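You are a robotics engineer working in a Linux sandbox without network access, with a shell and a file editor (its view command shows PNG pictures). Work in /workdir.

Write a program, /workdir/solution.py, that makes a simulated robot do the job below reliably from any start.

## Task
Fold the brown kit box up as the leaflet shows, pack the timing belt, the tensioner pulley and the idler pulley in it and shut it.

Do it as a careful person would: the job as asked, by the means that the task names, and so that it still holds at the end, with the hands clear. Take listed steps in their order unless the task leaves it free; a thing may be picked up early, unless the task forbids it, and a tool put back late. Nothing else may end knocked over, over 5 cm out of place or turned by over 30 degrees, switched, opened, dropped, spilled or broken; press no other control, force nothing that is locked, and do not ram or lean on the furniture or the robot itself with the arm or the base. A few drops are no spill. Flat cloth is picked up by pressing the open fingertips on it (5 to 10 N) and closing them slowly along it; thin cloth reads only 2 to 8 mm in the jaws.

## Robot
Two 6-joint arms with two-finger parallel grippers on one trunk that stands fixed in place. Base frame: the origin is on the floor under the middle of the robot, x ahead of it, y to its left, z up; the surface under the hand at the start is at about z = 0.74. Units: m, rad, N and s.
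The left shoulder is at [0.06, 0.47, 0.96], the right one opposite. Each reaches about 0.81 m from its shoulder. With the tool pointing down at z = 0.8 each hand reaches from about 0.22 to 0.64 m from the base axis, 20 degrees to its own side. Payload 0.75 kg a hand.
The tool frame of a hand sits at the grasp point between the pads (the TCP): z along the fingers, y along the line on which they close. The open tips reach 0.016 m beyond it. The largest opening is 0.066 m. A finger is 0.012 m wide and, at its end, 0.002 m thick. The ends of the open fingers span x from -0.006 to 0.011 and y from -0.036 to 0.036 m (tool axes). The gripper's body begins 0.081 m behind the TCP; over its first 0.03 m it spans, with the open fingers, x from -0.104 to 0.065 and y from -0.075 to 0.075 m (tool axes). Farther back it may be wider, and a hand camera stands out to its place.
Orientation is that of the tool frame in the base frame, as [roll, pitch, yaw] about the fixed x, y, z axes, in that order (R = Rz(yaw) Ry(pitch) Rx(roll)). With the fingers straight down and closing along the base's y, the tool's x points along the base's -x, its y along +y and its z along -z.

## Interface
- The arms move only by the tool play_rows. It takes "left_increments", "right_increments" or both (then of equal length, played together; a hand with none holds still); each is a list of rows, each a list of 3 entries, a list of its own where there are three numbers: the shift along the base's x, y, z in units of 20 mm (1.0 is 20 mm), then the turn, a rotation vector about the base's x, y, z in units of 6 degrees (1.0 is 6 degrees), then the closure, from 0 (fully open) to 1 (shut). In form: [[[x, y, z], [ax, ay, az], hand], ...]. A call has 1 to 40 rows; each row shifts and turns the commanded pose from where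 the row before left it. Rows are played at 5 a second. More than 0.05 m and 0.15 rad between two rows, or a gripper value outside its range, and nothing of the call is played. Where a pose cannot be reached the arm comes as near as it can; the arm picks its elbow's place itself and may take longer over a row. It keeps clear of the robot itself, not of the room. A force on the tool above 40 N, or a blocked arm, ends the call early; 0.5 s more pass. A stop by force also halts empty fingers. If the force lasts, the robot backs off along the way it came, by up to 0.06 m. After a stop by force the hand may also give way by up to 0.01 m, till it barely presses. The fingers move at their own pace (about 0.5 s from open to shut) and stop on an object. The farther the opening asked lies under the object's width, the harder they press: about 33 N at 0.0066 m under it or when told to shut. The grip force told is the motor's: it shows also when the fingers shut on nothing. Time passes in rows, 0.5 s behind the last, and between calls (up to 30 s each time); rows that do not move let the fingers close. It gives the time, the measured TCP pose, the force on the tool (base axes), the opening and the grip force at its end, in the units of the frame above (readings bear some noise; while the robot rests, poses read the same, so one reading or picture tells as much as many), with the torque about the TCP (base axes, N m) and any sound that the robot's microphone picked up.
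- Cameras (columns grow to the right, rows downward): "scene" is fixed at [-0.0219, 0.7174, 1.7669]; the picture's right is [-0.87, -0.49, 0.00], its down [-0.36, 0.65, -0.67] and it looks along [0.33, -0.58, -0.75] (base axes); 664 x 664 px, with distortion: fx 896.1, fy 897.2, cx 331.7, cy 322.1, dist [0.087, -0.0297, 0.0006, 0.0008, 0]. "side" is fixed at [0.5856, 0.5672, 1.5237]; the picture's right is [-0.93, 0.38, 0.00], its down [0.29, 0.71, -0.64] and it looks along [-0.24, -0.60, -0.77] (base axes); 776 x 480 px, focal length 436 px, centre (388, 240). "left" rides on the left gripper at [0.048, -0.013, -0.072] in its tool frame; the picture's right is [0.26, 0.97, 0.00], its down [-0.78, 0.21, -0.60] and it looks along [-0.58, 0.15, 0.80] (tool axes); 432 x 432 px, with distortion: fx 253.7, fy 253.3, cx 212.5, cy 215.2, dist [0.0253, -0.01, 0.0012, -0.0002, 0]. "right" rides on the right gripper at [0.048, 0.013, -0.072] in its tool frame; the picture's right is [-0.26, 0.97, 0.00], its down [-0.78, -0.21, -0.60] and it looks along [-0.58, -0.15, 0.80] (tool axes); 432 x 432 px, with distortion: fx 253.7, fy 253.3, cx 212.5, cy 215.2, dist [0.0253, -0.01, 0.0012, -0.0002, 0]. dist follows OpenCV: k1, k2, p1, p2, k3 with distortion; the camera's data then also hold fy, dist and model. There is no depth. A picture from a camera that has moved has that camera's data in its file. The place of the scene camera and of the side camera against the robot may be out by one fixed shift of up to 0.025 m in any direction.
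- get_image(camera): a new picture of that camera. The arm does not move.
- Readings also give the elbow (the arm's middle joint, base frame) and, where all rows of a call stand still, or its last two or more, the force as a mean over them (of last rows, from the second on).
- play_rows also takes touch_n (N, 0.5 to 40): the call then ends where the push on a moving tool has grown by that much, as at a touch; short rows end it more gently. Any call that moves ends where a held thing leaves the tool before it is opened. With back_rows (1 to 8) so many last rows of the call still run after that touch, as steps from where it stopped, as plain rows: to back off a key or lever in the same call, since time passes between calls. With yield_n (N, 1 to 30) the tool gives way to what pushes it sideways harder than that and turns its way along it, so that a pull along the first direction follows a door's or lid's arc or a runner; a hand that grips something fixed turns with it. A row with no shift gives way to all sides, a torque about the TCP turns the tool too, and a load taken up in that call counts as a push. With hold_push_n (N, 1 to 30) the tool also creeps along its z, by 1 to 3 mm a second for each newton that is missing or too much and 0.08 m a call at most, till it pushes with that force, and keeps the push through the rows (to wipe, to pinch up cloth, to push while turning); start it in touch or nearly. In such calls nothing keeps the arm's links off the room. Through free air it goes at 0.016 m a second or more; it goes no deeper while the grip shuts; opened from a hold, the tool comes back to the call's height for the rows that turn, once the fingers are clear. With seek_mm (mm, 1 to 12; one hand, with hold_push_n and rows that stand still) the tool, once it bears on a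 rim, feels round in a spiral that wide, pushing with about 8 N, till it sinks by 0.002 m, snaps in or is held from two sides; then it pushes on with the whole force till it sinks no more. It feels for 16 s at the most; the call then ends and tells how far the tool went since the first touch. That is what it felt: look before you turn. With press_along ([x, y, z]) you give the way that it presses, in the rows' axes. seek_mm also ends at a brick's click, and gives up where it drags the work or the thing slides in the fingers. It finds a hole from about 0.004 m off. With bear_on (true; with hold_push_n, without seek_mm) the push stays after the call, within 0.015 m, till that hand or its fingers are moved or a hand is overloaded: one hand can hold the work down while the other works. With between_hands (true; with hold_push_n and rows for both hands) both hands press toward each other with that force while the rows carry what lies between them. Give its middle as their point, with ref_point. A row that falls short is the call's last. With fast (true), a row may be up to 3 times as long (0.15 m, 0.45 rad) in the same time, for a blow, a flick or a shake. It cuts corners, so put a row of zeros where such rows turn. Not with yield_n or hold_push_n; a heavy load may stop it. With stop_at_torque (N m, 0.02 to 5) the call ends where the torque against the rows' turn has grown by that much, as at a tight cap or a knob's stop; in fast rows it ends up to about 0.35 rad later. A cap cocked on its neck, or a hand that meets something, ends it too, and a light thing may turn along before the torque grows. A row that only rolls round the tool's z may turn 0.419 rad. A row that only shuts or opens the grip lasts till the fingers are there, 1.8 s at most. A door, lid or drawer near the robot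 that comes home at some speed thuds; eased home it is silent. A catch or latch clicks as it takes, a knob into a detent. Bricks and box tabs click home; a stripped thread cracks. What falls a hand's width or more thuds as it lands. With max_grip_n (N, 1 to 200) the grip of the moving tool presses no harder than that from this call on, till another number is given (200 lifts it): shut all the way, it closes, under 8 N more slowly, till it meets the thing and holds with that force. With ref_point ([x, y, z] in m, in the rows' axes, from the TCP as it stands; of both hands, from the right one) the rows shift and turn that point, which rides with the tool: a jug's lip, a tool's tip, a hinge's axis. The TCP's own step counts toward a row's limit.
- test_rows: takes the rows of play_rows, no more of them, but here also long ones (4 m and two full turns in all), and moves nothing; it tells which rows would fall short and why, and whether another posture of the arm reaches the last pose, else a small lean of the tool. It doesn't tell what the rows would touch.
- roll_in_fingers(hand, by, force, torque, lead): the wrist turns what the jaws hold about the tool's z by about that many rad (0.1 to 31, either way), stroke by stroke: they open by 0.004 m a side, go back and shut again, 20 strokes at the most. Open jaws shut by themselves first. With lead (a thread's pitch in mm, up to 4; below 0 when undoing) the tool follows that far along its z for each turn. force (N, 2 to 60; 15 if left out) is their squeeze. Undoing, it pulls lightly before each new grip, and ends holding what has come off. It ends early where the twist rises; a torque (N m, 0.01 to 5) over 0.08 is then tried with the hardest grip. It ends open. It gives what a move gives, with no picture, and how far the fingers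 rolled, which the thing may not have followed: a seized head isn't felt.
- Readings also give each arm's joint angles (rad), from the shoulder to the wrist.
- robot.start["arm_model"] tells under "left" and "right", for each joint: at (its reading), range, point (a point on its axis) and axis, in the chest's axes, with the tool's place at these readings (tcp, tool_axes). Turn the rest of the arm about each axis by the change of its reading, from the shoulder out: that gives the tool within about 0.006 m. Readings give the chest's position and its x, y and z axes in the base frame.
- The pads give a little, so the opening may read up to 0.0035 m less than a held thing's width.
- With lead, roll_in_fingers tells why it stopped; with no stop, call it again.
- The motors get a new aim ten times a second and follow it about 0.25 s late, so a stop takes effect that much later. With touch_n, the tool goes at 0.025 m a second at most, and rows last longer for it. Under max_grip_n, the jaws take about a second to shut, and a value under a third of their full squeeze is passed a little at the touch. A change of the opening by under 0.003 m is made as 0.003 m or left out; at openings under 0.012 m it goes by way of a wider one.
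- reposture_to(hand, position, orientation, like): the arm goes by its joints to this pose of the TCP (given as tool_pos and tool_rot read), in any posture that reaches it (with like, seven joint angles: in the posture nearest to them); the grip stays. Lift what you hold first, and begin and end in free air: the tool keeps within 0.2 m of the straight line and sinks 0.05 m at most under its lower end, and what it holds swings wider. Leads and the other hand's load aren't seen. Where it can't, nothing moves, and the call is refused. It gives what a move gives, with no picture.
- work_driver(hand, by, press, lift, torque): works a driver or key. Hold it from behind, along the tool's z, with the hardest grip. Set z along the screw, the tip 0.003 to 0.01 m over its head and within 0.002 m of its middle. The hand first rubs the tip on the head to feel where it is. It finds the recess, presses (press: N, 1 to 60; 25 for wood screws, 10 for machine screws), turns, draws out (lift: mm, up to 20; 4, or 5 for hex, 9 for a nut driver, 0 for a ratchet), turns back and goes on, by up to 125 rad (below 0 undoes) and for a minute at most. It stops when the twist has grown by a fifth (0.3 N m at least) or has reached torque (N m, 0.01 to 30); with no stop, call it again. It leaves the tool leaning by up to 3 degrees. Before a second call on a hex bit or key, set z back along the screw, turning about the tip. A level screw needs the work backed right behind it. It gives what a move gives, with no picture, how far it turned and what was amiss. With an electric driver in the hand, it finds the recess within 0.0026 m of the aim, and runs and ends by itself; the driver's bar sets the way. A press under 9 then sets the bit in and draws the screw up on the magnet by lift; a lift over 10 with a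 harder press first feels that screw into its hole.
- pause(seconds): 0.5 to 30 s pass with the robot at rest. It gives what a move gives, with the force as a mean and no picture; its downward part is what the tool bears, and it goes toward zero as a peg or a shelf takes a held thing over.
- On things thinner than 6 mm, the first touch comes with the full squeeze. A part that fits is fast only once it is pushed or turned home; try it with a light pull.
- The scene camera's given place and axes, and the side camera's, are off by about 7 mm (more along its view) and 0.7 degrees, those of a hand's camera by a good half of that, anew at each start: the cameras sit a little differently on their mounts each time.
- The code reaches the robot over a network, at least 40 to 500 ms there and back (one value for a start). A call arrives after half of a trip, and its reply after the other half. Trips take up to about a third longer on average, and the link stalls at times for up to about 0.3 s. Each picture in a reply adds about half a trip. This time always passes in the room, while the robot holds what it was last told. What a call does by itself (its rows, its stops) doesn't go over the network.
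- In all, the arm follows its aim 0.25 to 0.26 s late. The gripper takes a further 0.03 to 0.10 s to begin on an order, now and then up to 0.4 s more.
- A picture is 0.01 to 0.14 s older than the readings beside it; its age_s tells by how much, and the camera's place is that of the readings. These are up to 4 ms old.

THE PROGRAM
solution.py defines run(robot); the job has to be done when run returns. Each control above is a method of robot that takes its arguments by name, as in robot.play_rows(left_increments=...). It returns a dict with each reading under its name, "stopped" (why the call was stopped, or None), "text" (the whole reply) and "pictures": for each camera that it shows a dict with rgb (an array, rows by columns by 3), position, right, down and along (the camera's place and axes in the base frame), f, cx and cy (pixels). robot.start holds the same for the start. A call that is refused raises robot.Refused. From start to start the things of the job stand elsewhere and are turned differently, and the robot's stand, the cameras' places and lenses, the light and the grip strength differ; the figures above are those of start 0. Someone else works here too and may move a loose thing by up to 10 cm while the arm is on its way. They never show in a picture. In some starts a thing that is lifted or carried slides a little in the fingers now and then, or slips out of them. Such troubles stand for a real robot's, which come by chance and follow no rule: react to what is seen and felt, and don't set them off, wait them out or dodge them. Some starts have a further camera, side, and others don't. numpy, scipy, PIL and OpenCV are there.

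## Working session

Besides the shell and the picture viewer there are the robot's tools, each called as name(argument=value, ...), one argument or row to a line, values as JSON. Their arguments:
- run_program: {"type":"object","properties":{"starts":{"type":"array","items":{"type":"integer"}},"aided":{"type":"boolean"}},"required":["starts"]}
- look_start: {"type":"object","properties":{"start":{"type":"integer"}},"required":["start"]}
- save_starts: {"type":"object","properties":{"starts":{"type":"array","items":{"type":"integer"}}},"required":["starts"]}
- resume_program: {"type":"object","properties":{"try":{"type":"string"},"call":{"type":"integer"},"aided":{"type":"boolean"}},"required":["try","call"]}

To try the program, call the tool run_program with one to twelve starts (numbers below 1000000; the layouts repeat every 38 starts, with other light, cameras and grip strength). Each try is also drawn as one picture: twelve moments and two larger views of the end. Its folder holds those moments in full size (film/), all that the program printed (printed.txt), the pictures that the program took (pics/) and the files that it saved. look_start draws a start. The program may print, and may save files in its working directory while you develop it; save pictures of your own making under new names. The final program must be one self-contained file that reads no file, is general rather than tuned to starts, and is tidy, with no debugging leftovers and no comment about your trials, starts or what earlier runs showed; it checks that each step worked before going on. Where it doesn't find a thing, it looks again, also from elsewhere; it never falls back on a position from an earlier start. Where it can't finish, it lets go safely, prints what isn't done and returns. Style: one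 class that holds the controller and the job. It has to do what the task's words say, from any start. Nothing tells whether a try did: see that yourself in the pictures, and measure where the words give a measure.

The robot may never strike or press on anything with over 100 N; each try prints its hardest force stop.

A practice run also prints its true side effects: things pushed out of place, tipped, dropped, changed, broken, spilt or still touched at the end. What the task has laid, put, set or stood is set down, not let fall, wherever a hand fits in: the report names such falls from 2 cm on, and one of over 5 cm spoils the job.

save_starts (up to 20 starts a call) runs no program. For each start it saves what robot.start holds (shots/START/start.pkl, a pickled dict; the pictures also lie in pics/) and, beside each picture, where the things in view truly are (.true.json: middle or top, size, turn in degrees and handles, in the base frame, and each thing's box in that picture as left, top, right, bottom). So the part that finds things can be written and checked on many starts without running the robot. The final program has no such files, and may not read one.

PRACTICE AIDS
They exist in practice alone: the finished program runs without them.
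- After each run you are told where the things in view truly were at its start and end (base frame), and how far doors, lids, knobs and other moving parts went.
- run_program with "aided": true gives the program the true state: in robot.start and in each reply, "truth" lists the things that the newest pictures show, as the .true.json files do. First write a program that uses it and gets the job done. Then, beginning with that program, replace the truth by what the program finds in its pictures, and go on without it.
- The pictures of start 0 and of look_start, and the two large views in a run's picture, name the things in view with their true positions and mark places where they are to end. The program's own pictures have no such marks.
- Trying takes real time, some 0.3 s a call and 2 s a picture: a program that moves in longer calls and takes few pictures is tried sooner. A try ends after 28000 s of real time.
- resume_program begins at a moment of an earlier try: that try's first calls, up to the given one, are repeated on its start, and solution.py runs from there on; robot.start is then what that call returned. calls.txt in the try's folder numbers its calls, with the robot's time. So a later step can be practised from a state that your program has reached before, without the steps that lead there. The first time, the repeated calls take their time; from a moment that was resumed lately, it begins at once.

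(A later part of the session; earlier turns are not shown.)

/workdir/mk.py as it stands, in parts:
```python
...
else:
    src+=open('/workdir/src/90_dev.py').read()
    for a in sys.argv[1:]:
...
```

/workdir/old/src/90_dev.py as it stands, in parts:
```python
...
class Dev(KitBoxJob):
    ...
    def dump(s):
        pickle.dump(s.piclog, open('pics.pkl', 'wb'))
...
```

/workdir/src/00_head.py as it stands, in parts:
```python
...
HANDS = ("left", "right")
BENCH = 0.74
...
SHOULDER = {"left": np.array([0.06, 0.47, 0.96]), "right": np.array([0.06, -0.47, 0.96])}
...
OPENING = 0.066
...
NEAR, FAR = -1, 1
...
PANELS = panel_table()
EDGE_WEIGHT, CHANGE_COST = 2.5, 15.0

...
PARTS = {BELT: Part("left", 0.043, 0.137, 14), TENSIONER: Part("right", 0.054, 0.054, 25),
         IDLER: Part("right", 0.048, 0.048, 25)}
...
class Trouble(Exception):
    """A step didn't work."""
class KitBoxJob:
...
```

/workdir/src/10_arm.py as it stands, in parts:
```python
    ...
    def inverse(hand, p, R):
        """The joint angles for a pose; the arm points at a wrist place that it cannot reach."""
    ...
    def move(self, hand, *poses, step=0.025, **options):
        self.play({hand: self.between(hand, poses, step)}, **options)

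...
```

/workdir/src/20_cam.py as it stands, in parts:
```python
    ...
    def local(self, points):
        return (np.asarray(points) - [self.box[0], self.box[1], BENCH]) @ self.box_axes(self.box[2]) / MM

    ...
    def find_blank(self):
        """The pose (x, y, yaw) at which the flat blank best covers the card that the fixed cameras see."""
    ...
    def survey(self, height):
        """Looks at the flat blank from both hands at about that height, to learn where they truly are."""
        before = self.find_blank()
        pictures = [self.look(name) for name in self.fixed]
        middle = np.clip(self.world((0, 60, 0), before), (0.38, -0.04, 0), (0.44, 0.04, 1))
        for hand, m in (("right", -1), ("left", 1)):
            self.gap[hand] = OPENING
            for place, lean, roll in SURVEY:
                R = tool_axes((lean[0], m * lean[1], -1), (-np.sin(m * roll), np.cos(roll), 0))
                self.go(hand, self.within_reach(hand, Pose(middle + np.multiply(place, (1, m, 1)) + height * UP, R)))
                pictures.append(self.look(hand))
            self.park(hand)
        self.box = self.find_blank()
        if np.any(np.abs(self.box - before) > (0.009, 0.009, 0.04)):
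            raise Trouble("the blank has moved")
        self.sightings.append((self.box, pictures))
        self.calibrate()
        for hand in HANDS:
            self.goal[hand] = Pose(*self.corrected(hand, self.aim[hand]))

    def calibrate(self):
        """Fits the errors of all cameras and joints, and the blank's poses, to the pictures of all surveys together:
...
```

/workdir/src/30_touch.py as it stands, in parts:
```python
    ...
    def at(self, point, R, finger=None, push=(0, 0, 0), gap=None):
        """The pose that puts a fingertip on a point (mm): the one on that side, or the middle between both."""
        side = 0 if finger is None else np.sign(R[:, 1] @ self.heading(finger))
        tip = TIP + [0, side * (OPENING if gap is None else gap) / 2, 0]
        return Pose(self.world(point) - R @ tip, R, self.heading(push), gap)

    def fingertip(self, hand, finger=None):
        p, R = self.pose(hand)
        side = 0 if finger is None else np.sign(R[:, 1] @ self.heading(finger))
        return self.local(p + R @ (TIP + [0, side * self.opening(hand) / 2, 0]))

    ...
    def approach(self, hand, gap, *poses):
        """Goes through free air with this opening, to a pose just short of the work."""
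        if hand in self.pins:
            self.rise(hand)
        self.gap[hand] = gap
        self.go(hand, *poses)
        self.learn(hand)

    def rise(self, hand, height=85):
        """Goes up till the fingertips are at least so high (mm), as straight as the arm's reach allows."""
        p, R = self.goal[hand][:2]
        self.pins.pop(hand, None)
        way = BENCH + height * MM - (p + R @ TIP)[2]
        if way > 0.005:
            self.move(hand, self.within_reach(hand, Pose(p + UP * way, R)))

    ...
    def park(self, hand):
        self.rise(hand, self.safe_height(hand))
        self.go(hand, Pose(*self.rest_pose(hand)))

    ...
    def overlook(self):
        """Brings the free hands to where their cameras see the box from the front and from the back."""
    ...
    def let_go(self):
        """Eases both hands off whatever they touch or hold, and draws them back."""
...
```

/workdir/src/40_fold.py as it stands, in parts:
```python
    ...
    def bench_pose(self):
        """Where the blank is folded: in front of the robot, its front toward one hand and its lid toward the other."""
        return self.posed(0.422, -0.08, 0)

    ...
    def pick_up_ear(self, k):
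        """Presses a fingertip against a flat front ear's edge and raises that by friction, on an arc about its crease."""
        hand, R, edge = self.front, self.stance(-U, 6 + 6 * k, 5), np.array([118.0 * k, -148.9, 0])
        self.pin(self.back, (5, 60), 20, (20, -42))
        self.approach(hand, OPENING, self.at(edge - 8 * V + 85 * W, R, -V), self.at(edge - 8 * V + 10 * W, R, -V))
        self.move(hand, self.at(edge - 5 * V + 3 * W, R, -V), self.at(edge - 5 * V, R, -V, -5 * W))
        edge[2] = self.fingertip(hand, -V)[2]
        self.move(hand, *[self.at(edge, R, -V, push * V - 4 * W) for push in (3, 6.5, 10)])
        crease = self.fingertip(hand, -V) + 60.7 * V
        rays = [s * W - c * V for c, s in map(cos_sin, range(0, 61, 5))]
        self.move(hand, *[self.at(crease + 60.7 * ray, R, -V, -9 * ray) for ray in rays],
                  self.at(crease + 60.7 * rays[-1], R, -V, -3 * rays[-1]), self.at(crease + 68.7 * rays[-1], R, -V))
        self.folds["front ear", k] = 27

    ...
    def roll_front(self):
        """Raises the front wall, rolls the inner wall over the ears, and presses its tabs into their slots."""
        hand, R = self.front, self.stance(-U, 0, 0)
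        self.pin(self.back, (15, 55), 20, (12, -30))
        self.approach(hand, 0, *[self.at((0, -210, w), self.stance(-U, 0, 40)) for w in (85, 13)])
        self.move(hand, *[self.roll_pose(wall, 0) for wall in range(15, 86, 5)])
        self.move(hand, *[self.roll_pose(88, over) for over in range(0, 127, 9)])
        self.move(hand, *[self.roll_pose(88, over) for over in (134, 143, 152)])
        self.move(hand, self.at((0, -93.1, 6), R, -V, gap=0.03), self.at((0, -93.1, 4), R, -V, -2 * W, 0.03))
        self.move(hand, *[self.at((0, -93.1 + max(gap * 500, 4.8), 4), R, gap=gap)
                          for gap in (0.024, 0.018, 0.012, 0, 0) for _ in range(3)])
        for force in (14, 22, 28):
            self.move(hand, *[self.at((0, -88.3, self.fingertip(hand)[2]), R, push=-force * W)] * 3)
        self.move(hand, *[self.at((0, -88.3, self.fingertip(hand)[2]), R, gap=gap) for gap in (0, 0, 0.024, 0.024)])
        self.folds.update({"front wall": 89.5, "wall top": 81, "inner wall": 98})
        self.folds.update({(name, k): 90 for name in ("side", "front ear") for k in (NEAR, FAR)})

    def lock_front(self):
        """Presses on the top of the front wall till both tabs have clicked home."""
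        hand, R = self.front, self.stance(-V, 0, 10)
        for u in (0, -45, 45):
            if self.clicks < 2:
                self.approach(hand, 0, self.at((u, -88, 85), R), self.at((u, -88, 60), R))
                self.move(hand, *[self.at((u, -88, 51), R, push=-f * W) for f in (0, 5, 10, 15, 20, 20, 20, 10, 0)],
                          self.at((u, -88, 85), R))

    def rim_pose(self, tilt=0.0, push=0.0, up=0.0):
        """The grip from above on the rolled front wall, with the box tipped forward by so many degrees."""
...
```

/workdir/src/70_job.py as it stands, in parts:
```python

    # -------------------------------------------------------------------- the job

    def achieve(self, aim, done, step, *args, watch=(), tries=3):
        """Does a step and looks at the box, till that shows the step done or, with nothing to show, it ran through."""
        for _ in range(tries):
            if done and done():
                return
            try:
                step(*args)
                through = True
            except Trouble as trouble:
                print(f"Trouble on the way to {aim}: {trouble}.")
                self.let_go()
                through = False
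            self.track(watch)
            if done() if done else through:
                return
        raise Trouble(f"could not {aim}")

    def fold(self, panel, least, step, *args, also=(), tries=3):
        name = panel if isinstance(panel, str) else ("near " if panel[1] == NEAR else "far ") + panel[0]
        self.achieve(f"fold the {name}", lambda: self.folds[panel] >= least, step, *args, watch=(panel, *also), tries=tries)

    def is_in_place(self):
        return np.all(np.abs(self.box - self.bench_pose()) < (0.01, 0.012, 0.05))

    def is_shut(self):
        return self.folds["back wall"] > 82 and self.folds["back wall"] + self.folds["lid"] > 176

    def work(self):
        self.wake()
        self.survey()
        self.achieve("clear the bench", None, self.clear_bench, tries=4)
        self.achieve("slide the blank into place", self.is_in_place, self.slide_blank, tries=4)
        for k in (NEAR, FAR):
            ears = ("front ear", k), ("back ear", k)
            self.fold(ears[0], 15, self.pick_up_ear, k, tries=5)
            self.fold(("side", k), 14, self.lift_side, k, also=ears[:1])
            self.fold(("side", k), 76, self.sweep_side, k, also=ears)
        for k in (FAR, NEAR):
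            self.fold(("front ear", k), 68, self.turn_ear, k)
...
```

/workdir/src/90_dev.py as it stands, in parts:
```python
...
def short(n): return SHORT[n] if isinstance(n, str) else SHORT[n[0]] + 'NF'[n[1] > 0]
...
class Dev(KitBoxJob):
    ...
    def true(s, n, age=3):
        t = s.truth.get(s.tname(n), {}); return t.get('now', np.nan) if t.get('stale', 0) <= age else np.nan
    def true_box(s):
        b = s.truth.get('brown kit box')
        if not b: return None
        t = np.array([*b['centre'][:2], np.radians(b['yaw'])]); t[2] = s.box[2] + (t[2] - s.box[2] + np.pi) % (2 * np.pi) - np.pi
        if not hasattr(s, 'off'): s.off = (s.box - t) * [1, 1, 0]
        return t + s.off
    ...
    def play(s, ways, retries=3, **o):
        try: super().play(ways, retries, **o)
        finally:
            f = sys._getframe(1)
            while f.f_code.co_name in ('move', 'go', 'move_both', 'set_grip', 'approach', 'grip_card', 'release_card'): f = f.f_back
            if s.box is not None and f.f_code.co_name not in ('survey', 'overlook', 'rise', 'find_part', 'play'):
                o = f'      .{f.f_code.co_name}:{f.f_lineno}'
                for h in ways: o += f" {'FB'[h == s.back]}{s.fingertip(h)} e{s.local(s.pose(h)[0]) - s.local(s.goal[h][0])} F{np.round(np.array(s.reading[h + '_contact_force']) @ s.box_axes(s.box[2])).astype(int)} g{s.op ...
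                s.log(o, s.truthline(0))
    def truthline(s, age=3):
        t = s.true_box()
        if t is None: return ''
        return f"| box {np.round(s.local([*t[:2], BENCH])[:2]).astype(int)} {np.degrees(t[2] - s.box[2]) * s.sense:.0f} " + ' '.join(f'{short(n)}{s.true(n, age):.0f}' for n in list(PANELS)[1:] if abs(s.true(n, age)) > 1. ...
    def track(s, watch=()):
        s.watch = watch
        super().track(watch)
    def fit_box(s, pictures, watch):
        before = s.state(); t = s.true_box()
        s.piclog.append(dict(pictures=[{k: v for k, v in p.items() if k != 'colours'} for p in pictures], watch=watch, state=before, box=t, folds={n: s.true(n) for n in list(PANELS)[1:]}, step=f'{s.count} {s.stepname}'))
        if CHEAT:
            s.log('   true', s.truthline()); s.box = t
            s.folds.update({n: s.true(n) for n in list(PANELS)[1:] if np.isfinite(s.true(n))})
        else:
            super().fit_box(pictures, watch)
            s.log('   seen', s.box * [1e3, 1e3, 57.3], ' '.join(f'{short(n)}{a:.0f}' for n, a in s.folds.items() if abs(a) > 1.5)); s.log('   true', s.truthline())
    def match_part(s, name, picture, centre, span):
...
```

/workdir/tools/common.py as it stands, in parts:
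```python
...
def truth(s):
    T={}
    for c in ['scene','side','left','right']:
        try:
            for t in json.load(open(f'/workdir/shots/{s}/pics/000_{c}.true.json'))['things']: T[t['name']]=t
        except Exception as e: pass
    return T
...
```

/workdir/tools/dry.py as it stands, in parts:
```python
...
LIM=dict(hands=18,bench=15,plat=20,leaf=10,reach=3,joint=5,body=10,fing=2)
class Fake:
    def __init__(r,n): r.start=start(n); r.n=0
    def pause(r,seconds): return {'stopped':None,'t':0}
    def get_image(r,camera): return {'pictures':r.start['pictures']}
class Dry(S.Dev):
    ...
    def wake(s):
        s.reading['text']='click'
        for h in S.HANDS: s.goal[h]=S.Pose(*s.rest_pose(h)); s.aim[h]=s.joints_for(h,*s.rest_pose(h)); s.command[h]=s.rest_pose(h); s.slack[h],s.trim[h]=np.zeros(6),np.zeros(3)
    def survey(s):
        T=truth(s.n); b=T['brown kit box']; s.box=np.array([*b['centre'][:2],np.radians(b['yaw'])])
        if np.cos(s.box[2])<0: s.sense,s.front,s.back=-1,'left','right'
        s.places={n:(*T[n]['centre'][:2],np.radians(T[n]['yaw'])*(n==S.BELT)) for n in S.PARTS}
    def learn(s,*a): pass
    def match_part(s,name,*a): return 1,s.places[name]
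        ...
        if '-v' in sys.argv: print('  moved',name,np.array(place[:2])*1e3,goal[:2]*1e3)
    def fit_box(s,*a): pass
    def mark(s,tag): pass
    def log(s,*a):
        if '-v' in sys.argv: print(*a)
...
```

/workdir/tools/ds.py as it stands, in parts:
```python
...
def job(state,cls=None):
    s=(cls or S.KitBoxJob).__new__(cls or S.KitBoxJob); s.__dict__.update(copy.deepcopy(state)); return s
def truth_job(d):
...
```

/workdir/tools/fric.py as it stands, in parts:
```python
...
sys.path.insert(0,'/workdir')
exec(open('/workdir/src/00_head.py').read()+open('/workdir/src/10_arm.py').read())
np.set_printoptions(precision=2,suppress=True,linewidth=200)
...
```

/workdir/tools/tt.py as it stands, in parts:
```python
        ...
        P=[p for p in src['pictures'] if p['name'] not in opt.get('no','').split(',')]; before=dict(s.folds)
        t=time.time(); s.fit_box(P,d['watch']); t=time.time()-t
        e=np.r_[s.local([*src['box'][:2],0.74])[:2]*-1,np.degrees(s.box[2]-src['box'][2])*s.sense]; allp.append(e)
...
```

```bash
cd /workdir && python3 - <<'E'
import sys,re; sys.path.insert(0,'tools'); from sub import sub
sub('20_cam.py','''        self.box = self.find_blank()
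        if np.any''','''        self.box = self.find_blank()
        self.sense, self.front, self.back = (1, "right", "left") if np.cos(self.box[2]) > 0 else (-1, "left", "right")
        if np.any''')
sub('40_fold.py','''        self.approach(hand, OPENING, self.at(edge - 8 * V + 85 * W, R, -V), self.at(edge - 8 * V + 10 * W, R, -V))
        self.move(hand, self.at(edge - 5 * V + 3 * W, R, -V), self.at(edge - 5 * V, R, -V, -5 * W))
        edge[2] = self.fingertip(hand, -V)[2]
        self.move(hand, *[self.at(edge, R, -V, push * V - 4 * W) for push in (3, 6.5, 10)])
''','''        self.approach(hand, OPENING, *[self.at(edge - 5 * V + w * W, R, -V) for w in (85, 10)])
        self.move(hand, self.at(edge - 5 * V + 3 * W, R, -V), self.at(edge - 5 * V, R, -V, -4 * W))
        for push in (7, 9, 10):
            self.move(hand, *[self.at(self.fingertip(hand, -V), R, -V, push * V - 3 * W)] * 2)
''')
sub('40_fold.py','''        self.folds.update({"front wall": 89.5, "wall top": 81, "inner wall": 98})
        self.folds.update({(name, k): 90 for name in ("side", "front ear") for k in (NEAR, FAR)})
''','''        self.folds.update(ROLLED)
''')
sub('40_fold.py','''                          self.at((u, -88, 85), R))
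''','''                          self.at((u, -88, 85), R))
        self.folds.update(ROLLED)
''')
sub('00_head.py','''EDGE_WEIGHT''','''ROLLED = {"front wall": 89.5, "wall top": 81, "inner wall": 98,
          **{(name, k): 90 for name in ("side", "front ear") for k in (NEAR, FAR)}}
EDGE_WEIGHT''')
open('src/70_job.py','w').write('''
    # -------------------------------------------------------------------- the job

    def achieve(self, aim, done, step, *args, watch=(), tries=3):
        """Does a step and looks at the box, till that shows the step done or, with nothing to show, it ran through."""
        for _ in range(tries):
            if done and done():
                return
            former, through = dict(self.folds), True
            try:
                step(*args)
            except (Trouble, self.robot.Refused) as trouble:
                print(f"Trouble on the way to {aim}: {trouble}.")
                self.let_go()
                through = False
            self.fit_box(self.overlook(), watch, former)
            if done() if done else through:
                return
        raise Trouble(f"could not {aim}")

    def fold(self, panel, least, step, *args, also=(), tries=3):
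        name = panel if isinstance(panel, str) else ("near " if panel[1] == NEAR else "far ") + panel[0]
        self.achieve(f"fold the {name}", lambda: self.folds[panel] >= least, step, *args, watch=(panel, *also), tries=tries)

    def is_in_place(self):
        return np.all(np.abs(self.box - self.bench_pose()) < (0.01, 0.012, 0.05))

    def is_rolled(self):
        return self.folds["front wall"] > 82 and self.folds["wall top"] + self.folds["inner wall"] > 140

    def is_shut(self):
        return self.folds["back wall"] > 82 and self.folds["back wall"] + self.folds["lid"] > 176

    def work(self):
        self.wake()
        self.achieve("find the blank", None, self.survey, 0.19)
        self.achieve("clear the bench", None, self.clear_bench, tries=4)
        self.achieve("slide the blank into place", self.is_in_place, self.slide_blank, tries=4)
        self.achieve("measure the blank", None, self.survey, 0.10)
        for k in (NEAR, FAR):
            ears = ("front ear", k), ("back ear", k)
            self.fold(ears[0], 14, self.pick_up_ear, k, tries=5)
            self.fold(("side", k), 14, self.lift_side, k, also=ears[:1])
            self.fold(("side", k), 76, self.sweep_side, k, also=ears)
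        for k in (FAR, NEAR):
            self.fold(("front ear", k), 68, self.turn_ear, k)
        for k in (FAR, NEAR):
            self.fold(("back ear", k), 68, self.sweep_ear, k)
        self.fold("front wall", 8, self.lift_front)
        self.achieve("roll the front wall", self.is_rolled, self.roll_front, watch=("front wall", "wall top", "inner wall"))
        self.locked.update(ROLLED)
        self.achieve("lock the front wall", None, self.lock_front)
        self.fold("back wall", 28, self.raise_back, also=("lid",))
        for k in (NEAR, FAR):
            self.fold(("wing", k), 65, self.turn_wing, k)
        for k in (FAR, NEAR):
            self.fold(("wing", k), 87, self.pinch_wing, k)
        self.fold("flap", 52, self.bend_flap)
        for name in PARTS:
            self.achieve(f"pack the {name}", lambda: name in self.packed, self.pack, name, tries=4)
        self.achieve("shut the lid", self.is_shut, self.shut_lid, watch=("back wall", "lid", "flap"))
''')
sub('20_cam.py','''        before = self.find_blank()
''','''        for hand in HANDS:
            self.park(hand)
        before = self.find_blank()
''')
sub('30_touch.py','''        self.pins.pop(hand, None)
        way = BENCH''','''        self.pins.pop(hand, None)
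        way = BENCH''')
# dev
sub('90_dev.py','''    def survey(s):
        if s.skip: return
        super().survey(); s.true_box(); s.log('survey', len(s.sightings), s.box * [1e3, 1e3, 57.3], getattr(s, 'off', np.zeros(3)) * 1e3)
''','''    def survey(s, h):
        super().survey(h); s.__dict__.pop('off', None); s.true_box(); s.log('survey', s.box * [1e3, 1e3, 57.3], getattr(s, 'off', np.zeros(3)) * 1e3)
        for n in HANDS: s.log('  ', n, s.errors[n] * 1e3)
        pickle.dump([(b, [{k: v for k, v in p.items() if k != 'colours'} for p in P]) for b, P in s.sightings], open('survey.pkl', 'wb'))
''')
sub('90_dev.py','''    def track(s, watch=()):
        s.watch = watch
        super().track(watch)
    def fit_box(s, pictures, watch):''','''    def fit_box(s, pictures, watch, former):''')
sub('90_dev.py',"watch=watch, state=before,","watch=watch, former=former, state=before,")
sub('90_dev.py','''super().fit_box(pictures, watch)
            s.log('   seen', s.box * [1e3, 1e3, 57.3], ' '.join(f'{short(n)}{a:.0f}' for n, a in s.folds.items() if abs(a) > 1.5)); s.log('   true', s.truthline())''','''was = s.box; super().fit_box(pictures, watch, former); now, s.box = s.box, was; d = np.r_[s.local([*now[:2], BENCH])[:2], np.degrees(now[2] - was[2]) * s.sense]; s.box = now
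            s.log('   seen', d.round().astype(int), ' '.join(f'{short(n)}{a:.0f}' + (f'({s.true(n):.0f})' if abs(s.true(n) - a) > 3 else '') for n, a in s.folds.items() if n in watch or abs(a - former[n]) > 3 or abs(s.true(n) - a) > 5), s.truthline().split(']')[0][6:])''')
sub('90_dev.py',"not in ('survey', 'overlook', 'rise', 'find_part', 'play')","not in ('survey', 'overlook', 'rise', 'find_part', 'play', 'park')")
sub('90_dev.py',"        if not b: return None\n","        if not b or s.box is None: return None\n")
sub('/workdir/tools/dry.py','''    def survey(s):
        T=truth(s.n); b=T['brown kit box']; s.box=np.array([*b['centre'][:2],np.radians(b['yaw'])])
        if np.cos(s.box[2])<0: s.sense,s.front,s.back=-1,'left','right'
        s.places={n:(*T[n]['centre'][:2],np.radians(T[n]['yaw'])*(n==S.BELT)) for n in S.PARTS}
''','''    def find_blank(s):
        if s.box is not None: return s.box
        T=truth(s.n); b=T['brown kit box']
        s.places={n:(*T[n]['centre'][:2],np.radians(T[n]['yaw'])*(n==S.BELT)) for n in S.PARTS}
        return np.array([*b['centre'][:2],np.radians(b['yaw'])])
    def calibrate(s): s.sightings=[]
''')
sub('/workdir/tools/dry.py',"class Fake:\n","class Fake:\n    Refused=KeyboardInterrupt\n")
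sub('/workdir/tools/dry.py',"    def fit_box(s,*a): pass","    def fit_box(s,pictures,watch,former):\n        for k in (-1,1):\n            if s.stepname=='sweep_side' and 'EAR' in os.environ and ('side',k) in watch: s.folds['front ear',k]=s.folds['back ear',k]=float(os.environ['EAR'])")
sub('/workdir/tools/tt.py',"s.fit_box(P,d['watch'])","s.fit_box(P,d['watch'],d.get('former') or {n:a if np.isfinite(a) else before[n] for n,a in K[max(i-1,0)].items()})")
sub('/workdir/tools/ds.py',"s.__dict__.update(copy.deepcopy(state)); return s","s.__dict__.update(copy.deepcopy(state)); s.__dict__.setdefault('locked',set(S.ROLLED) if s.count>14 else set()); return s")
E
./mk.py; cat > tools/dryq.py <<'E'
"""margins of the wrist's rolls"""
import sys,os,numpy as np
sys.path.insert(0,'/workdir/tools')
import dry as D
S=D.S
def check(s,poses,gaps):
    o={}
    for h in s.ways:
        j=S.KitBoxJob.inverse(h,*poses[h][:2]); o[h[0]+'joint'],o[h[0]+'joint_n']=min(zip(np.degrees([3.14-abs(j[3]),3.14-abs(j[5]),j[4]+0.2]),'q3 q5 q4'.split()))
        p,R=poses[h][:2]; o[h[0]+'reach']=(0.604-np.linalg.norm(p-R[:,2]*S.HAND-S.SHOULDER[h]))*1e3
    return o
D.check=check; D.LIM.update(joint=22,reach=15)
os.chdir('/tmp')
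for n in [int(a) for a in sys.argv[1:] if a.isdigit()] or range(38):
    s=D.Dry(D.Fake(n)); s.n=n; print(n)
    try: s.work()
    except S.Trouble as e: print(e)
E
EAR=-45 python3 tools/dryq.py 1 0; python3 tools/tt.py 057 no=side fail=1 q=1;  python3 tools/tt.py 057 no=side q=1
```

```text
1
  ! turn_ear:912 rjoint 7@21/23 q5
  ! turn_ear:913 rjoint 7@0/3 q5
  ! turn_ear:914 rjoint 7@0/7 q5
   !! joint jump 3 [0.  6.2]
  ! turn_ear:915 rjoint 1@3/47 q5
  ! sweep_ear:932 lreach 13@15/18 
  ! raise_back:1061 lreach 14@12/13 
0
  ! turn_ear:912 ljoint 7@21/23 q5
  ! turn_ear:913 ljoint 7@0/3 q5
  ! turn_ear:914 ljoint 7@0/7 q5
   !! joint jump 3 [6.2 0. ]
  ! turn_ear:915 ljoint 1@3/47 q5
  ! sweep_ear:932 rreach 13@15/18 
  ! raise_back:1061 rreach 14@12/13 
pose mean [ 0.7 -0.1 -0.2] sd [0.4 1.  0.2] angles median 1.2 max 4.0
057 15 14 roll_front    0.9s [1.  0.1 0. ] iw85/102 fw91/90 wt62/77 | feN86/90 feF84/90
057 26 24 shut_lid      1.1s [ 0.5  0.  -0.6] bw90/90 lid90/92 flap70/89 | wF63/91
pose mean [ 0.6 -0.1 -0.2] sd [0.4 0.9 0.3] angles median 1.7 max 18.8
```

```bash
cd /workdir && wc -l src/* && cat src/00_head.py src/10_arm.py
```

```text
  177 src/00_head.py
  165 src/10_arm.py
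  213 src/20_cam.py
   67 src/25_track.py
   56 src/27_items.py
  119 src/30_touch.py
  373 src/40_fold.py
  121 src/50_pack.py
   61 src/70_job.py
  102 src/90_dev.py
 1454 total
"""Folds the kit box up, packs the belt and the two pulleys in it and shuts it."""
import re
from typing import NamedTuple

import cv2
import numpy as np
from scipy.spatial.transform import Rotation

HANDS = ("left", "right")
BENCH = 0.74
UP = np.array([0.0, 0.0, 1.0])
MM = 0.001

# The arms: shoulder, links, and how far each joint trails its command.
SHOULDER = {"left": np.array([0.06, 0.47, 0.96]), "right": np.array([0.06, -0.47, 0.96])}
UPPER_ARM, CRANK, FOREARM, HAND = 0.3059, 0.1974, 0.300, 0.1997
JOINT_LAG = np.array([5.4, 2.7, 2.6, 1.3, 1.3, 3.8]) * 1e-3
JOINT_STIFFNESS = np.array([250.0, 265.0, 227.0, 40.0, 40.0, 20.0])
OPENING = 0.066
TIP = np.array([0.0025, 0.0, 0.016])

# How far a fixed camera may be out (shift, turn), and a hand's (shift and turn on the tool, six joints, shoulder).
ERROR_SIZES = np.repeat([0.02, 0.015], 3), np.repeat([0.006, 0.01, 0.012, 0.03, 0.002], 3)
# The left hand's views of the blank, mirrored for the right one: place, lean of the fingers, roll.
SURVEY = (((-0.04, 0.16, 0.07), (0.0, -0.1), 0.0), ((-0.02, 0.12, 0.01), (0.0, -0.5), 1.3),
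          ((-0.09, 0.14, 0.03), (-0.3, -0.3), 0.6), ((0.00, 0.13, 0.00), (0.4, -0.1), -0.9),
          ((-0.03, 0.10, 0.03), (0.1, -0.3), -1.8), ((-0.05, 0.12, 0.01), (0.2, -0.1), -3.1))

# The blank, in mm.  Box frame: u across, v from the front wall to the lid, w up.
CARD = 3.0
HALF = [(0, -193.4), (90.8, -193.4), (93.8, -146.3), (93.8, -139.6), (99, -139.6), (99, -148.9),
        (132.6, -148.9), (143, -128), (143, -88.2), (144.7, -88.2), (144.7, 88.2), (143, 88.2),
        (143, 124.6), (132.8, 144.9), (94, 144.9), (105, 151), (118, 165), (132, 189), (132, 291.2),
        (92, 306.8), (92, 312.6), (87.5, 312.6), (75.8, 352.8), (0, 352.8)]
OUTLINE = [(u, v, 0) for u, v in HALF] + [(-u, v, 0) for u, v in HALF[::-1]]
RIM = [((0, -193.4), (32, -193.4)), ((91, -191), (93.3, -151)), ((102, -148.9), (130, -148.9)),
       ((134.5, -145), (142, -130)), ((142.9, -125), (142.9, -92)), ((144.7, -85), (144.7, 85)),
       ((142.9, 92), (142.9, 121)), ((142, 126.5), (134.5, 141.5)), ((130, 144.9), (103, 144.9)),
       ((132, 192), (132, 289)), ((130, 292), (96, 305.3)), ((86.5, 316), (76.5, 350.5)),
       ((72, 352.8), (0, 352.8))]


U, V, W = np.eye(3)
NEAR, FAR = -1, 1


def panel_table():
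    """For each panel: the one it hangs on, a point of its crease, the way out from there, its corners when flat."""
    def both(*half):
        return [*half, *((-u, v) for u, v in half[::-1])]

    panels = {"base": (None, (0, -93.1), (0, 1), both((96.5, -91.6), (96.5, 91.6))),
              "front wall": ("base", (0, -91.6), (0, -1), both((98, -139.6), (98, -91.6))),
              "wall top": ("front wall", (0, -139.6), (0, -1), both((93.8, -146.3), (93.8, -139.6))),
              "inner wall": ("wall top", (0, -146.3), (0, -1), both((90.8, -193.4), (93.8, -146.3))),
              "back wall": ("base", (0, 91.6), (0, 1), both((98, 91.6), (98, 139.6))),
              "lid": ("back wall", (0, 139.6), (0, 1), both((92, 139.6), (92, 312.6))),
              "flap": ("lid", (0, 312.6), (0, 1), both((87.5, 312.6), (75.8, 352.8)))}
    for s in (NEAR, FAR):
        for name, parent, crease, out, corners in (
                ("side", "base", (96.5, 0), (1, 0), [(96.5, -88.2), (144.7, -88.2), (144.7, 88.2), (96.5, 88.2)]),
                ("front ear", ("side", s), (121, -88.2), (0, -1),
                 [(99, -148.9), (132.6, -148.9), (143, -128), (143, -88.2), (99, -88.2)]),
                ("back ear", ("side", s), (121, 88.2), (0, 1),
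                 [(99, 88.2), (143, 88.2), (143, 124.6), (132.8, 144.9), (99, 144.9)]),
                ("wing", "lid", (92, 226), (1, 0), [(92, 145), (105, 151), (118, 165), (132, 189), (132, 291.2), (92, 306.8)])):
            panels[name, s] = (parent, (s * crease[0], crease[1]), (s * out[0], out[1]),
                               [(s * u, v) for u, v in corners][::s])
    return {name: (parent, np.array([*crease, CARD / 2]), np.array([*out, 0.0]), np.array(corners))
            for name, (parent, crease, out, corners) in panels.items()}


PANELS = panel_table()
ROLLED = {"front wall": 89.5, "wall top": 81, "inner wall": 98,
          **{(name, k): 90 for name in ("side", "front ear") for k in (NEAR, FAR)}}
EDGE_WEIGHT, CHANGE_COST = 2.5, 15.0


class Part(NamedTuple):
    """A thing to pack: the hand on whose side it lies, its width and length (m), and the grip that it takes (N)."""
    hand: str
    width: float
    length: float
    grip: float


BELT, TENSIONER, IDLER = "timing belt", "tensioner pulley", "idler pulley"
PARTS = {BELT: Part("left", 0.043, 0.137, 14), TENSIONER: Part("right", 0.054, 0.054, 25),
         IDLER: Part("right", 0.048, 0.048, 25)}
PART_HEIGHT, SLEEVE, RING = 0.022, 0.090, (0.0115, 0.0208)


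def unit(v):
    v = np.asarray(v, float)
    return v / np.linalg.norm(v)


def cos_sin(degrees):
    return np.cos(np.radians(degrees)), np.sin(np.radians(degrees))


def blend(keys, steps):
    """The values on the way from the first of these keys through the others, in so many steps each."""
    keys = np.array(keys, float)
    return [a + (b - a) * k / steps for a, b in zip(keys, keys[1:]) for k in range(1, steps + 1)]


def climb(score, x, ways, steps):
    """Raises a score by steps of these sizes along these ways."""
    best = score(x)
    for step in steps:
        for way in ways:
            for sign in (1, -1):
                while (new := score(x + sign * step * way)) > best:
                    x, best = x + sign * step * way, new
    return x


def turn(rotvec):
    return cv2.Rodrigues(np.asarray(rotvec, float))[0]


def rotvec(R):
    return Rotation.from_matrix(R).as_rotvec()


def rot_z(a):
    c, s = np.cos(a), np.sin(a)
    return np.array([[c, -s, 0], [s, c, 0], [0, 0, 1.0]])


def rot_y(a):
    c, s = np.cos(a), np.sin(a)
    return np.array([[c, 0, s], [0, 1.0, 0], [-s, 0, c]])


def tool_axes(fingers, closing):
    """The tool's orientation, from the way that its fingers point and the line on which they close."""
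    z = unit(fingers)
    y = unit(np.asarray(closing, float) - z * (z @ closing))
    return np.column_stack([np.cross(y, z), y, z])


class Pose(NamedTuple):
    """Where a tool is to be, how hard it is to push there (N) and, if that is to change, its opening."""
    p: np.ndarray
    R: np.ndarray
    push: np.ndarray = np.zeros(3)
    gap: float = None

    def shifted(self, by):
        return self._replace(p=self.p + by)

    def drawn_back(self, by):
        return self.shifted(-by * self.R[:, 2])

    def turned(self, Q, centre):
        return self._replace(p=centre + Q @ (self.p - centre), R=Q @ self.R)


class Trouble(Exception):
    """A step didn't work."""


class KitBoxJob:
    def __init__(self, robot):
        self.robot = robot
        self.reading = dict(robot.start)
        self.command, self.goal, self.aim, self.slack, self.trim = {}, {}, {}, {}, {}
        self.gap, self.unsure = {h: OPENING for h in HANDS}, set()
        self.fixed = [c for c in ("scene", "side") if c in robot.start["pictures"]]
        self.errors = {c: np.zeros(15 if c in HANDS else 6) for c in (*HANDS, *self.fixed)}
        self.card_colour = {c: (0.66, 150) for c in self.errors}
        self.box = None
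        self.sense, self.front, self.back = 1, "right", "left"
        self.folds = {name: 0.0 for name in PANELS}
        self.sightings, self.pins, self.locked, self.packed, self.clicks = [], {}, set(), set(), 0

    # ---------------------------------------------------------------- kinematics

    @staticmethod
    def forward(hand, q):
        upper = rot_z(q[0]) @ rot_y(q[1] + CRANK)
        fore = rot_z(q[0]) @ rot_y(q[1] + q[2])
        R = fore @ rot_z(q[3]) @ rot_y(q[4]) @ rot_z(q[5])
        return SHOULDER[hand] + upper[:, 2] * UPPER_ARM + fore[:, 2] * FOREARM + R[:, 2] * HAND, R

    @staticmethod
    def inverse(hand, p, R):
        """The joint angles for a pose; the arm points at a wrist place that it cannot reach."""
        w = p - R[:, 2] * HAND - SHOULDER[hand]
        bend = np.arccos(np.clip((w @ w - UPPER_ARM ** 2 - FOREARM ** 2) / (2 * UPPER_ARM * FOREARM), -1, 1))
        waist = np.arctan2(w[1], w[0])
        lean = (np.arctan2(np.hypot(w[0], w[1]), w[2])
                - np.arctan2(FOREARM * np.sin(bend), UPPER_ARM + FOREARM * np.cos(bend)))
        M = (rot_z(waist) @ rot_y(lean + bend)).T @ R
        return np.array([waist, lean - CRANK, bend + CRANK, np.arctan2(M[1, 2], M[0, 2]),
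                         np.arccos(np.clip(M[2, 2], -1, 1)), np.arctan2(M[2, 1], -M[2, 0])])

    def jacobian(self, hand, q):
        p = self.forward(hand, q)[0]
        return np.column_stack([(self.forward(hand, q + d)[0] - p) / 1e-5 for d in np.eye(6) * 1e-5])

    def read_pose(self, hand):
        return (np.array(self.reading[hand + "_tool_pos"]),
                Rotation.from_euler("xyz", self.reading[hand + "_tool_rot"]).as_matrix())

    def joints(self, hand):
        return self.inverse(hand, *self.read_pose(hand))

    def corrected(self, hand, q, errors=None):
        """Where the tool truly is when its joints read q."""
        e = self.errors[hand] if errors is None else errors
        p, R = self.forward(hand, q + e[6:12])
        return p + e[12:15], R

    def pose(self, hand):
        return self.corrected(hand, self.joints(hand))

    def joints_for(self, hand, p, R):
        e = self.errors[hand]
        return self.inverse(hand, p - e[12:15], R) - e[6:12]

    # -------------------------------------------------------------------- motion

    def note(self, reply):
        self.reading.update(reply)
        self.clicks += sum(line.count("click") for line in re.findall("heard: .*", reply.get("text") or ""))
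        return reply

    def wake(self):
        """Brings both arms to their resting poses, from where their commands are known exactly."""
        for hand in HANDS:
            p, R = self.rest_pose(hand)
            self.note(self.robot.reposture_to(hand=hand, position=p.tolist(),
                                              orientation=Rotation.from_matrix(R).as_euler("xyz").tolist()))
            self.command[hand], self.goal[hand], self.aim[hand] = (p, R), Pose(*self.pose(hand)), self.joints(hand)
            self.slack[hand], self.trim[hand] = np.zeros(6), np.zeros(3)

    @staticmethod
    def rest_pose(hand):
        return SHOULDER[hand] * [0, 1, 0] + [0.33, 0, 0.98], tool_axes(-UP, [0, 1, 0])

    @staticmethod
    def sag(q):
        """How far each joint gives way to the arm's weight."""
        fore = rot_y(q[1] + q[2])
        wrist = fore @ rot_z(q[3])
        lever = np.cross(UP, (wrist @ rot_y(q[4]))[:, 2])
        return 1e-3 * np.array([0, 17.3 * np.sin(q[1] + CRANK) + 9.7 * fore[0, 2] + 2.8 * lever[1], 11.3 * fore[0, 2],
                                6.5 * lever @ fore[:, 2], 3.9 * lever @ wrist[:, 1], 0])

    def command_for(self, hand, pose):
        """What to command for a pose, against sag and friction and to push as hard as it says."""
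        q = self.joints_for(hand, pose.p + self.trim[hand], pose.R)
        self.slack[hand] = np.clip(self.slack[hand] + (q - self.aim[hand]) / 0.001, -1, 1)
        self.goal[hand], self.aim[hand] = pose._replace(gap=None), q
        self.gap[hand] = self.gap[hand] if pose.gap is None else pose.gap
        lead = self.jacobian(hand, q).T @ pose.push / JOINT_STIFFNESS - self.sag(q)
        return self.forward(hand, q + lead + self.slack[hand] * (JOINT_LAG + 0.44 * np.abs(lead)))

    def rows_for(self, ways):
        """The rows for ways of poses, {hand: [Pose, ...]}, and for each row the index of the pose it leads to."""
        rows, index = {hand: [] for hand in ways}, []
        for i in range(max(map(len, ways.values()))):
            steps = {}
            for hand, way in ways.items():
                (p0, R0), (p, R) = self.command[hand], self.command_for(hand, way[min(i, len(way) - 1)])
                steps[hand], self.command[hand] = (p - p0, rotvec(R @ R0.T)), (p, R)
            n = 1 + int(max(max(np.linalg.norm(d) / 0.045, np.linalg.norm(w) / 0.145) for d, w in steps.values()))
            index += [i] * n
            for hand, (d, w) in steps.items():
                closure = float(np.clip(1 - self.gap[hand] / OPENING, 0, 1))
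                rows[hand] += [[(d / n / 0.02).tolist(), (w / n / np.radians(6)).tolist(), closure]] * n
        return rows, index

    def play(self, ways, retries=3, **options):
        """Plays ways of poses, and goes on where card has only brushed both fingers."""
        ways = {hand: [pose._replace(gap=self.gap[hand]) if pose.gap is None and i == 0 else pose
                       for i, pose in enumerate(way)] for hand, way in ways.items()}
        rows, index = self.rows_for(ways)
        for first in range(0, len(index), 40):
            reply = self.note(self.robot.play_rows(**{h + "_increments": r[first:first + 40] for h, r in rows.items()},
                                                   **options))
            if reply["stopped"] or "out of reach" in reply["text"]:
                break
        else:
            return
        row = re.search(r"row (\d+)", reply["text"])
        done = index[min(first + (int(row[1]) - 1 if row else 0), len(index) - 1)]
        for hand in HANDS if reply["stopped"] else ways:
            self.aim[hand] = self.joints(hand)
            self.command[hand] = self.forward(hand, self.aim[hand] - self.sag(self.aim[hand]))
            self.unsure.add(hand)
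        for hand in ways:
            self.goal[hand] = Pose(*self.pose(hand))
        if "left the tool" not in str(reply["stopped"]) or not retries:
            raise Trouble(reply["stopped"] or "a pose is out of reach")
        rest = {hand: way[min(done, len(way) - 1):] for hand, way in ways.items()}
        self.play({**{hand: [self.goal[hand]] for hand in HANDS}, **rest}, retries - 1, **options)

    def between(self, hand, poses, step):
        """The way from the hand's goal through these poses, cut into rows."""
        p0, R0 = self.goal[hand][:2]
        way = []
        for p, R, *rest in poses:
            w = rotvec(R @ R0.T)
            n = int(max(1, np.ceil(np.linalg.norm(p - p0) / step), np.ceil(np.linalg.norm(w) / 0.12)))
            way += [Pose(p0 + (p - p0) * k / n, turn(w * k / n) @ R0, *rest) for k in range(1, n + 1)]
            p0, R0 = p, R
        return way

    def move(self, hand, *poses, step=0.025, **options):
        self.play({hand: self.between(hand, poses, step)}, **options)

    def move_both(self, step=0.025, **ways):
        self.play({hand: self.between(hand, way, step) for hand, way in ways.items()})

    def swing(self, hand, p, R):
        """The way to a pose by the joints, for long turns in free air."""
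        start, goal = self.joints_for(hand, *self.goal[hand][:2]), self.joints_for(hand, p, R)
        n = int(np.ceil(np.abs((goal - start) / [0.05, 0.05, 0.06, 0.07, 0.07, 0.09]).max())) + 1
        return [self.corrected(hand, start + (goal - start) * k / n) for k in range(1, n + 1)]

    def learn(self, hand, gain=0.7):
        """In free air: takes the hand's miss into the moves to come."""
        p, R = self.pose(hand)
        miss = self.goal[hand].p - p
        if hand in self.unsure:
            self.command[hand] = self.command[hand][0] - miss, R @ self.goal[hand].R.T @ self.command[hand][1]
            self.unsure.remove(hand)
        else:
            self.trim[hand] = np.clip(self.trim[hand] + gain * miss, -0.005, 0.005)

    def set_grip(self, hand, gap, **options):
        self.play({hand: [self.goal[hand]._replace(gap=gap)] * 2}, **options)

    def opening(self, hand):
        return self.reading[hand + "_finger_gap"]

    def wait(self, seconds):
        self.note(self.robot.pause(seconds=seconds))
```

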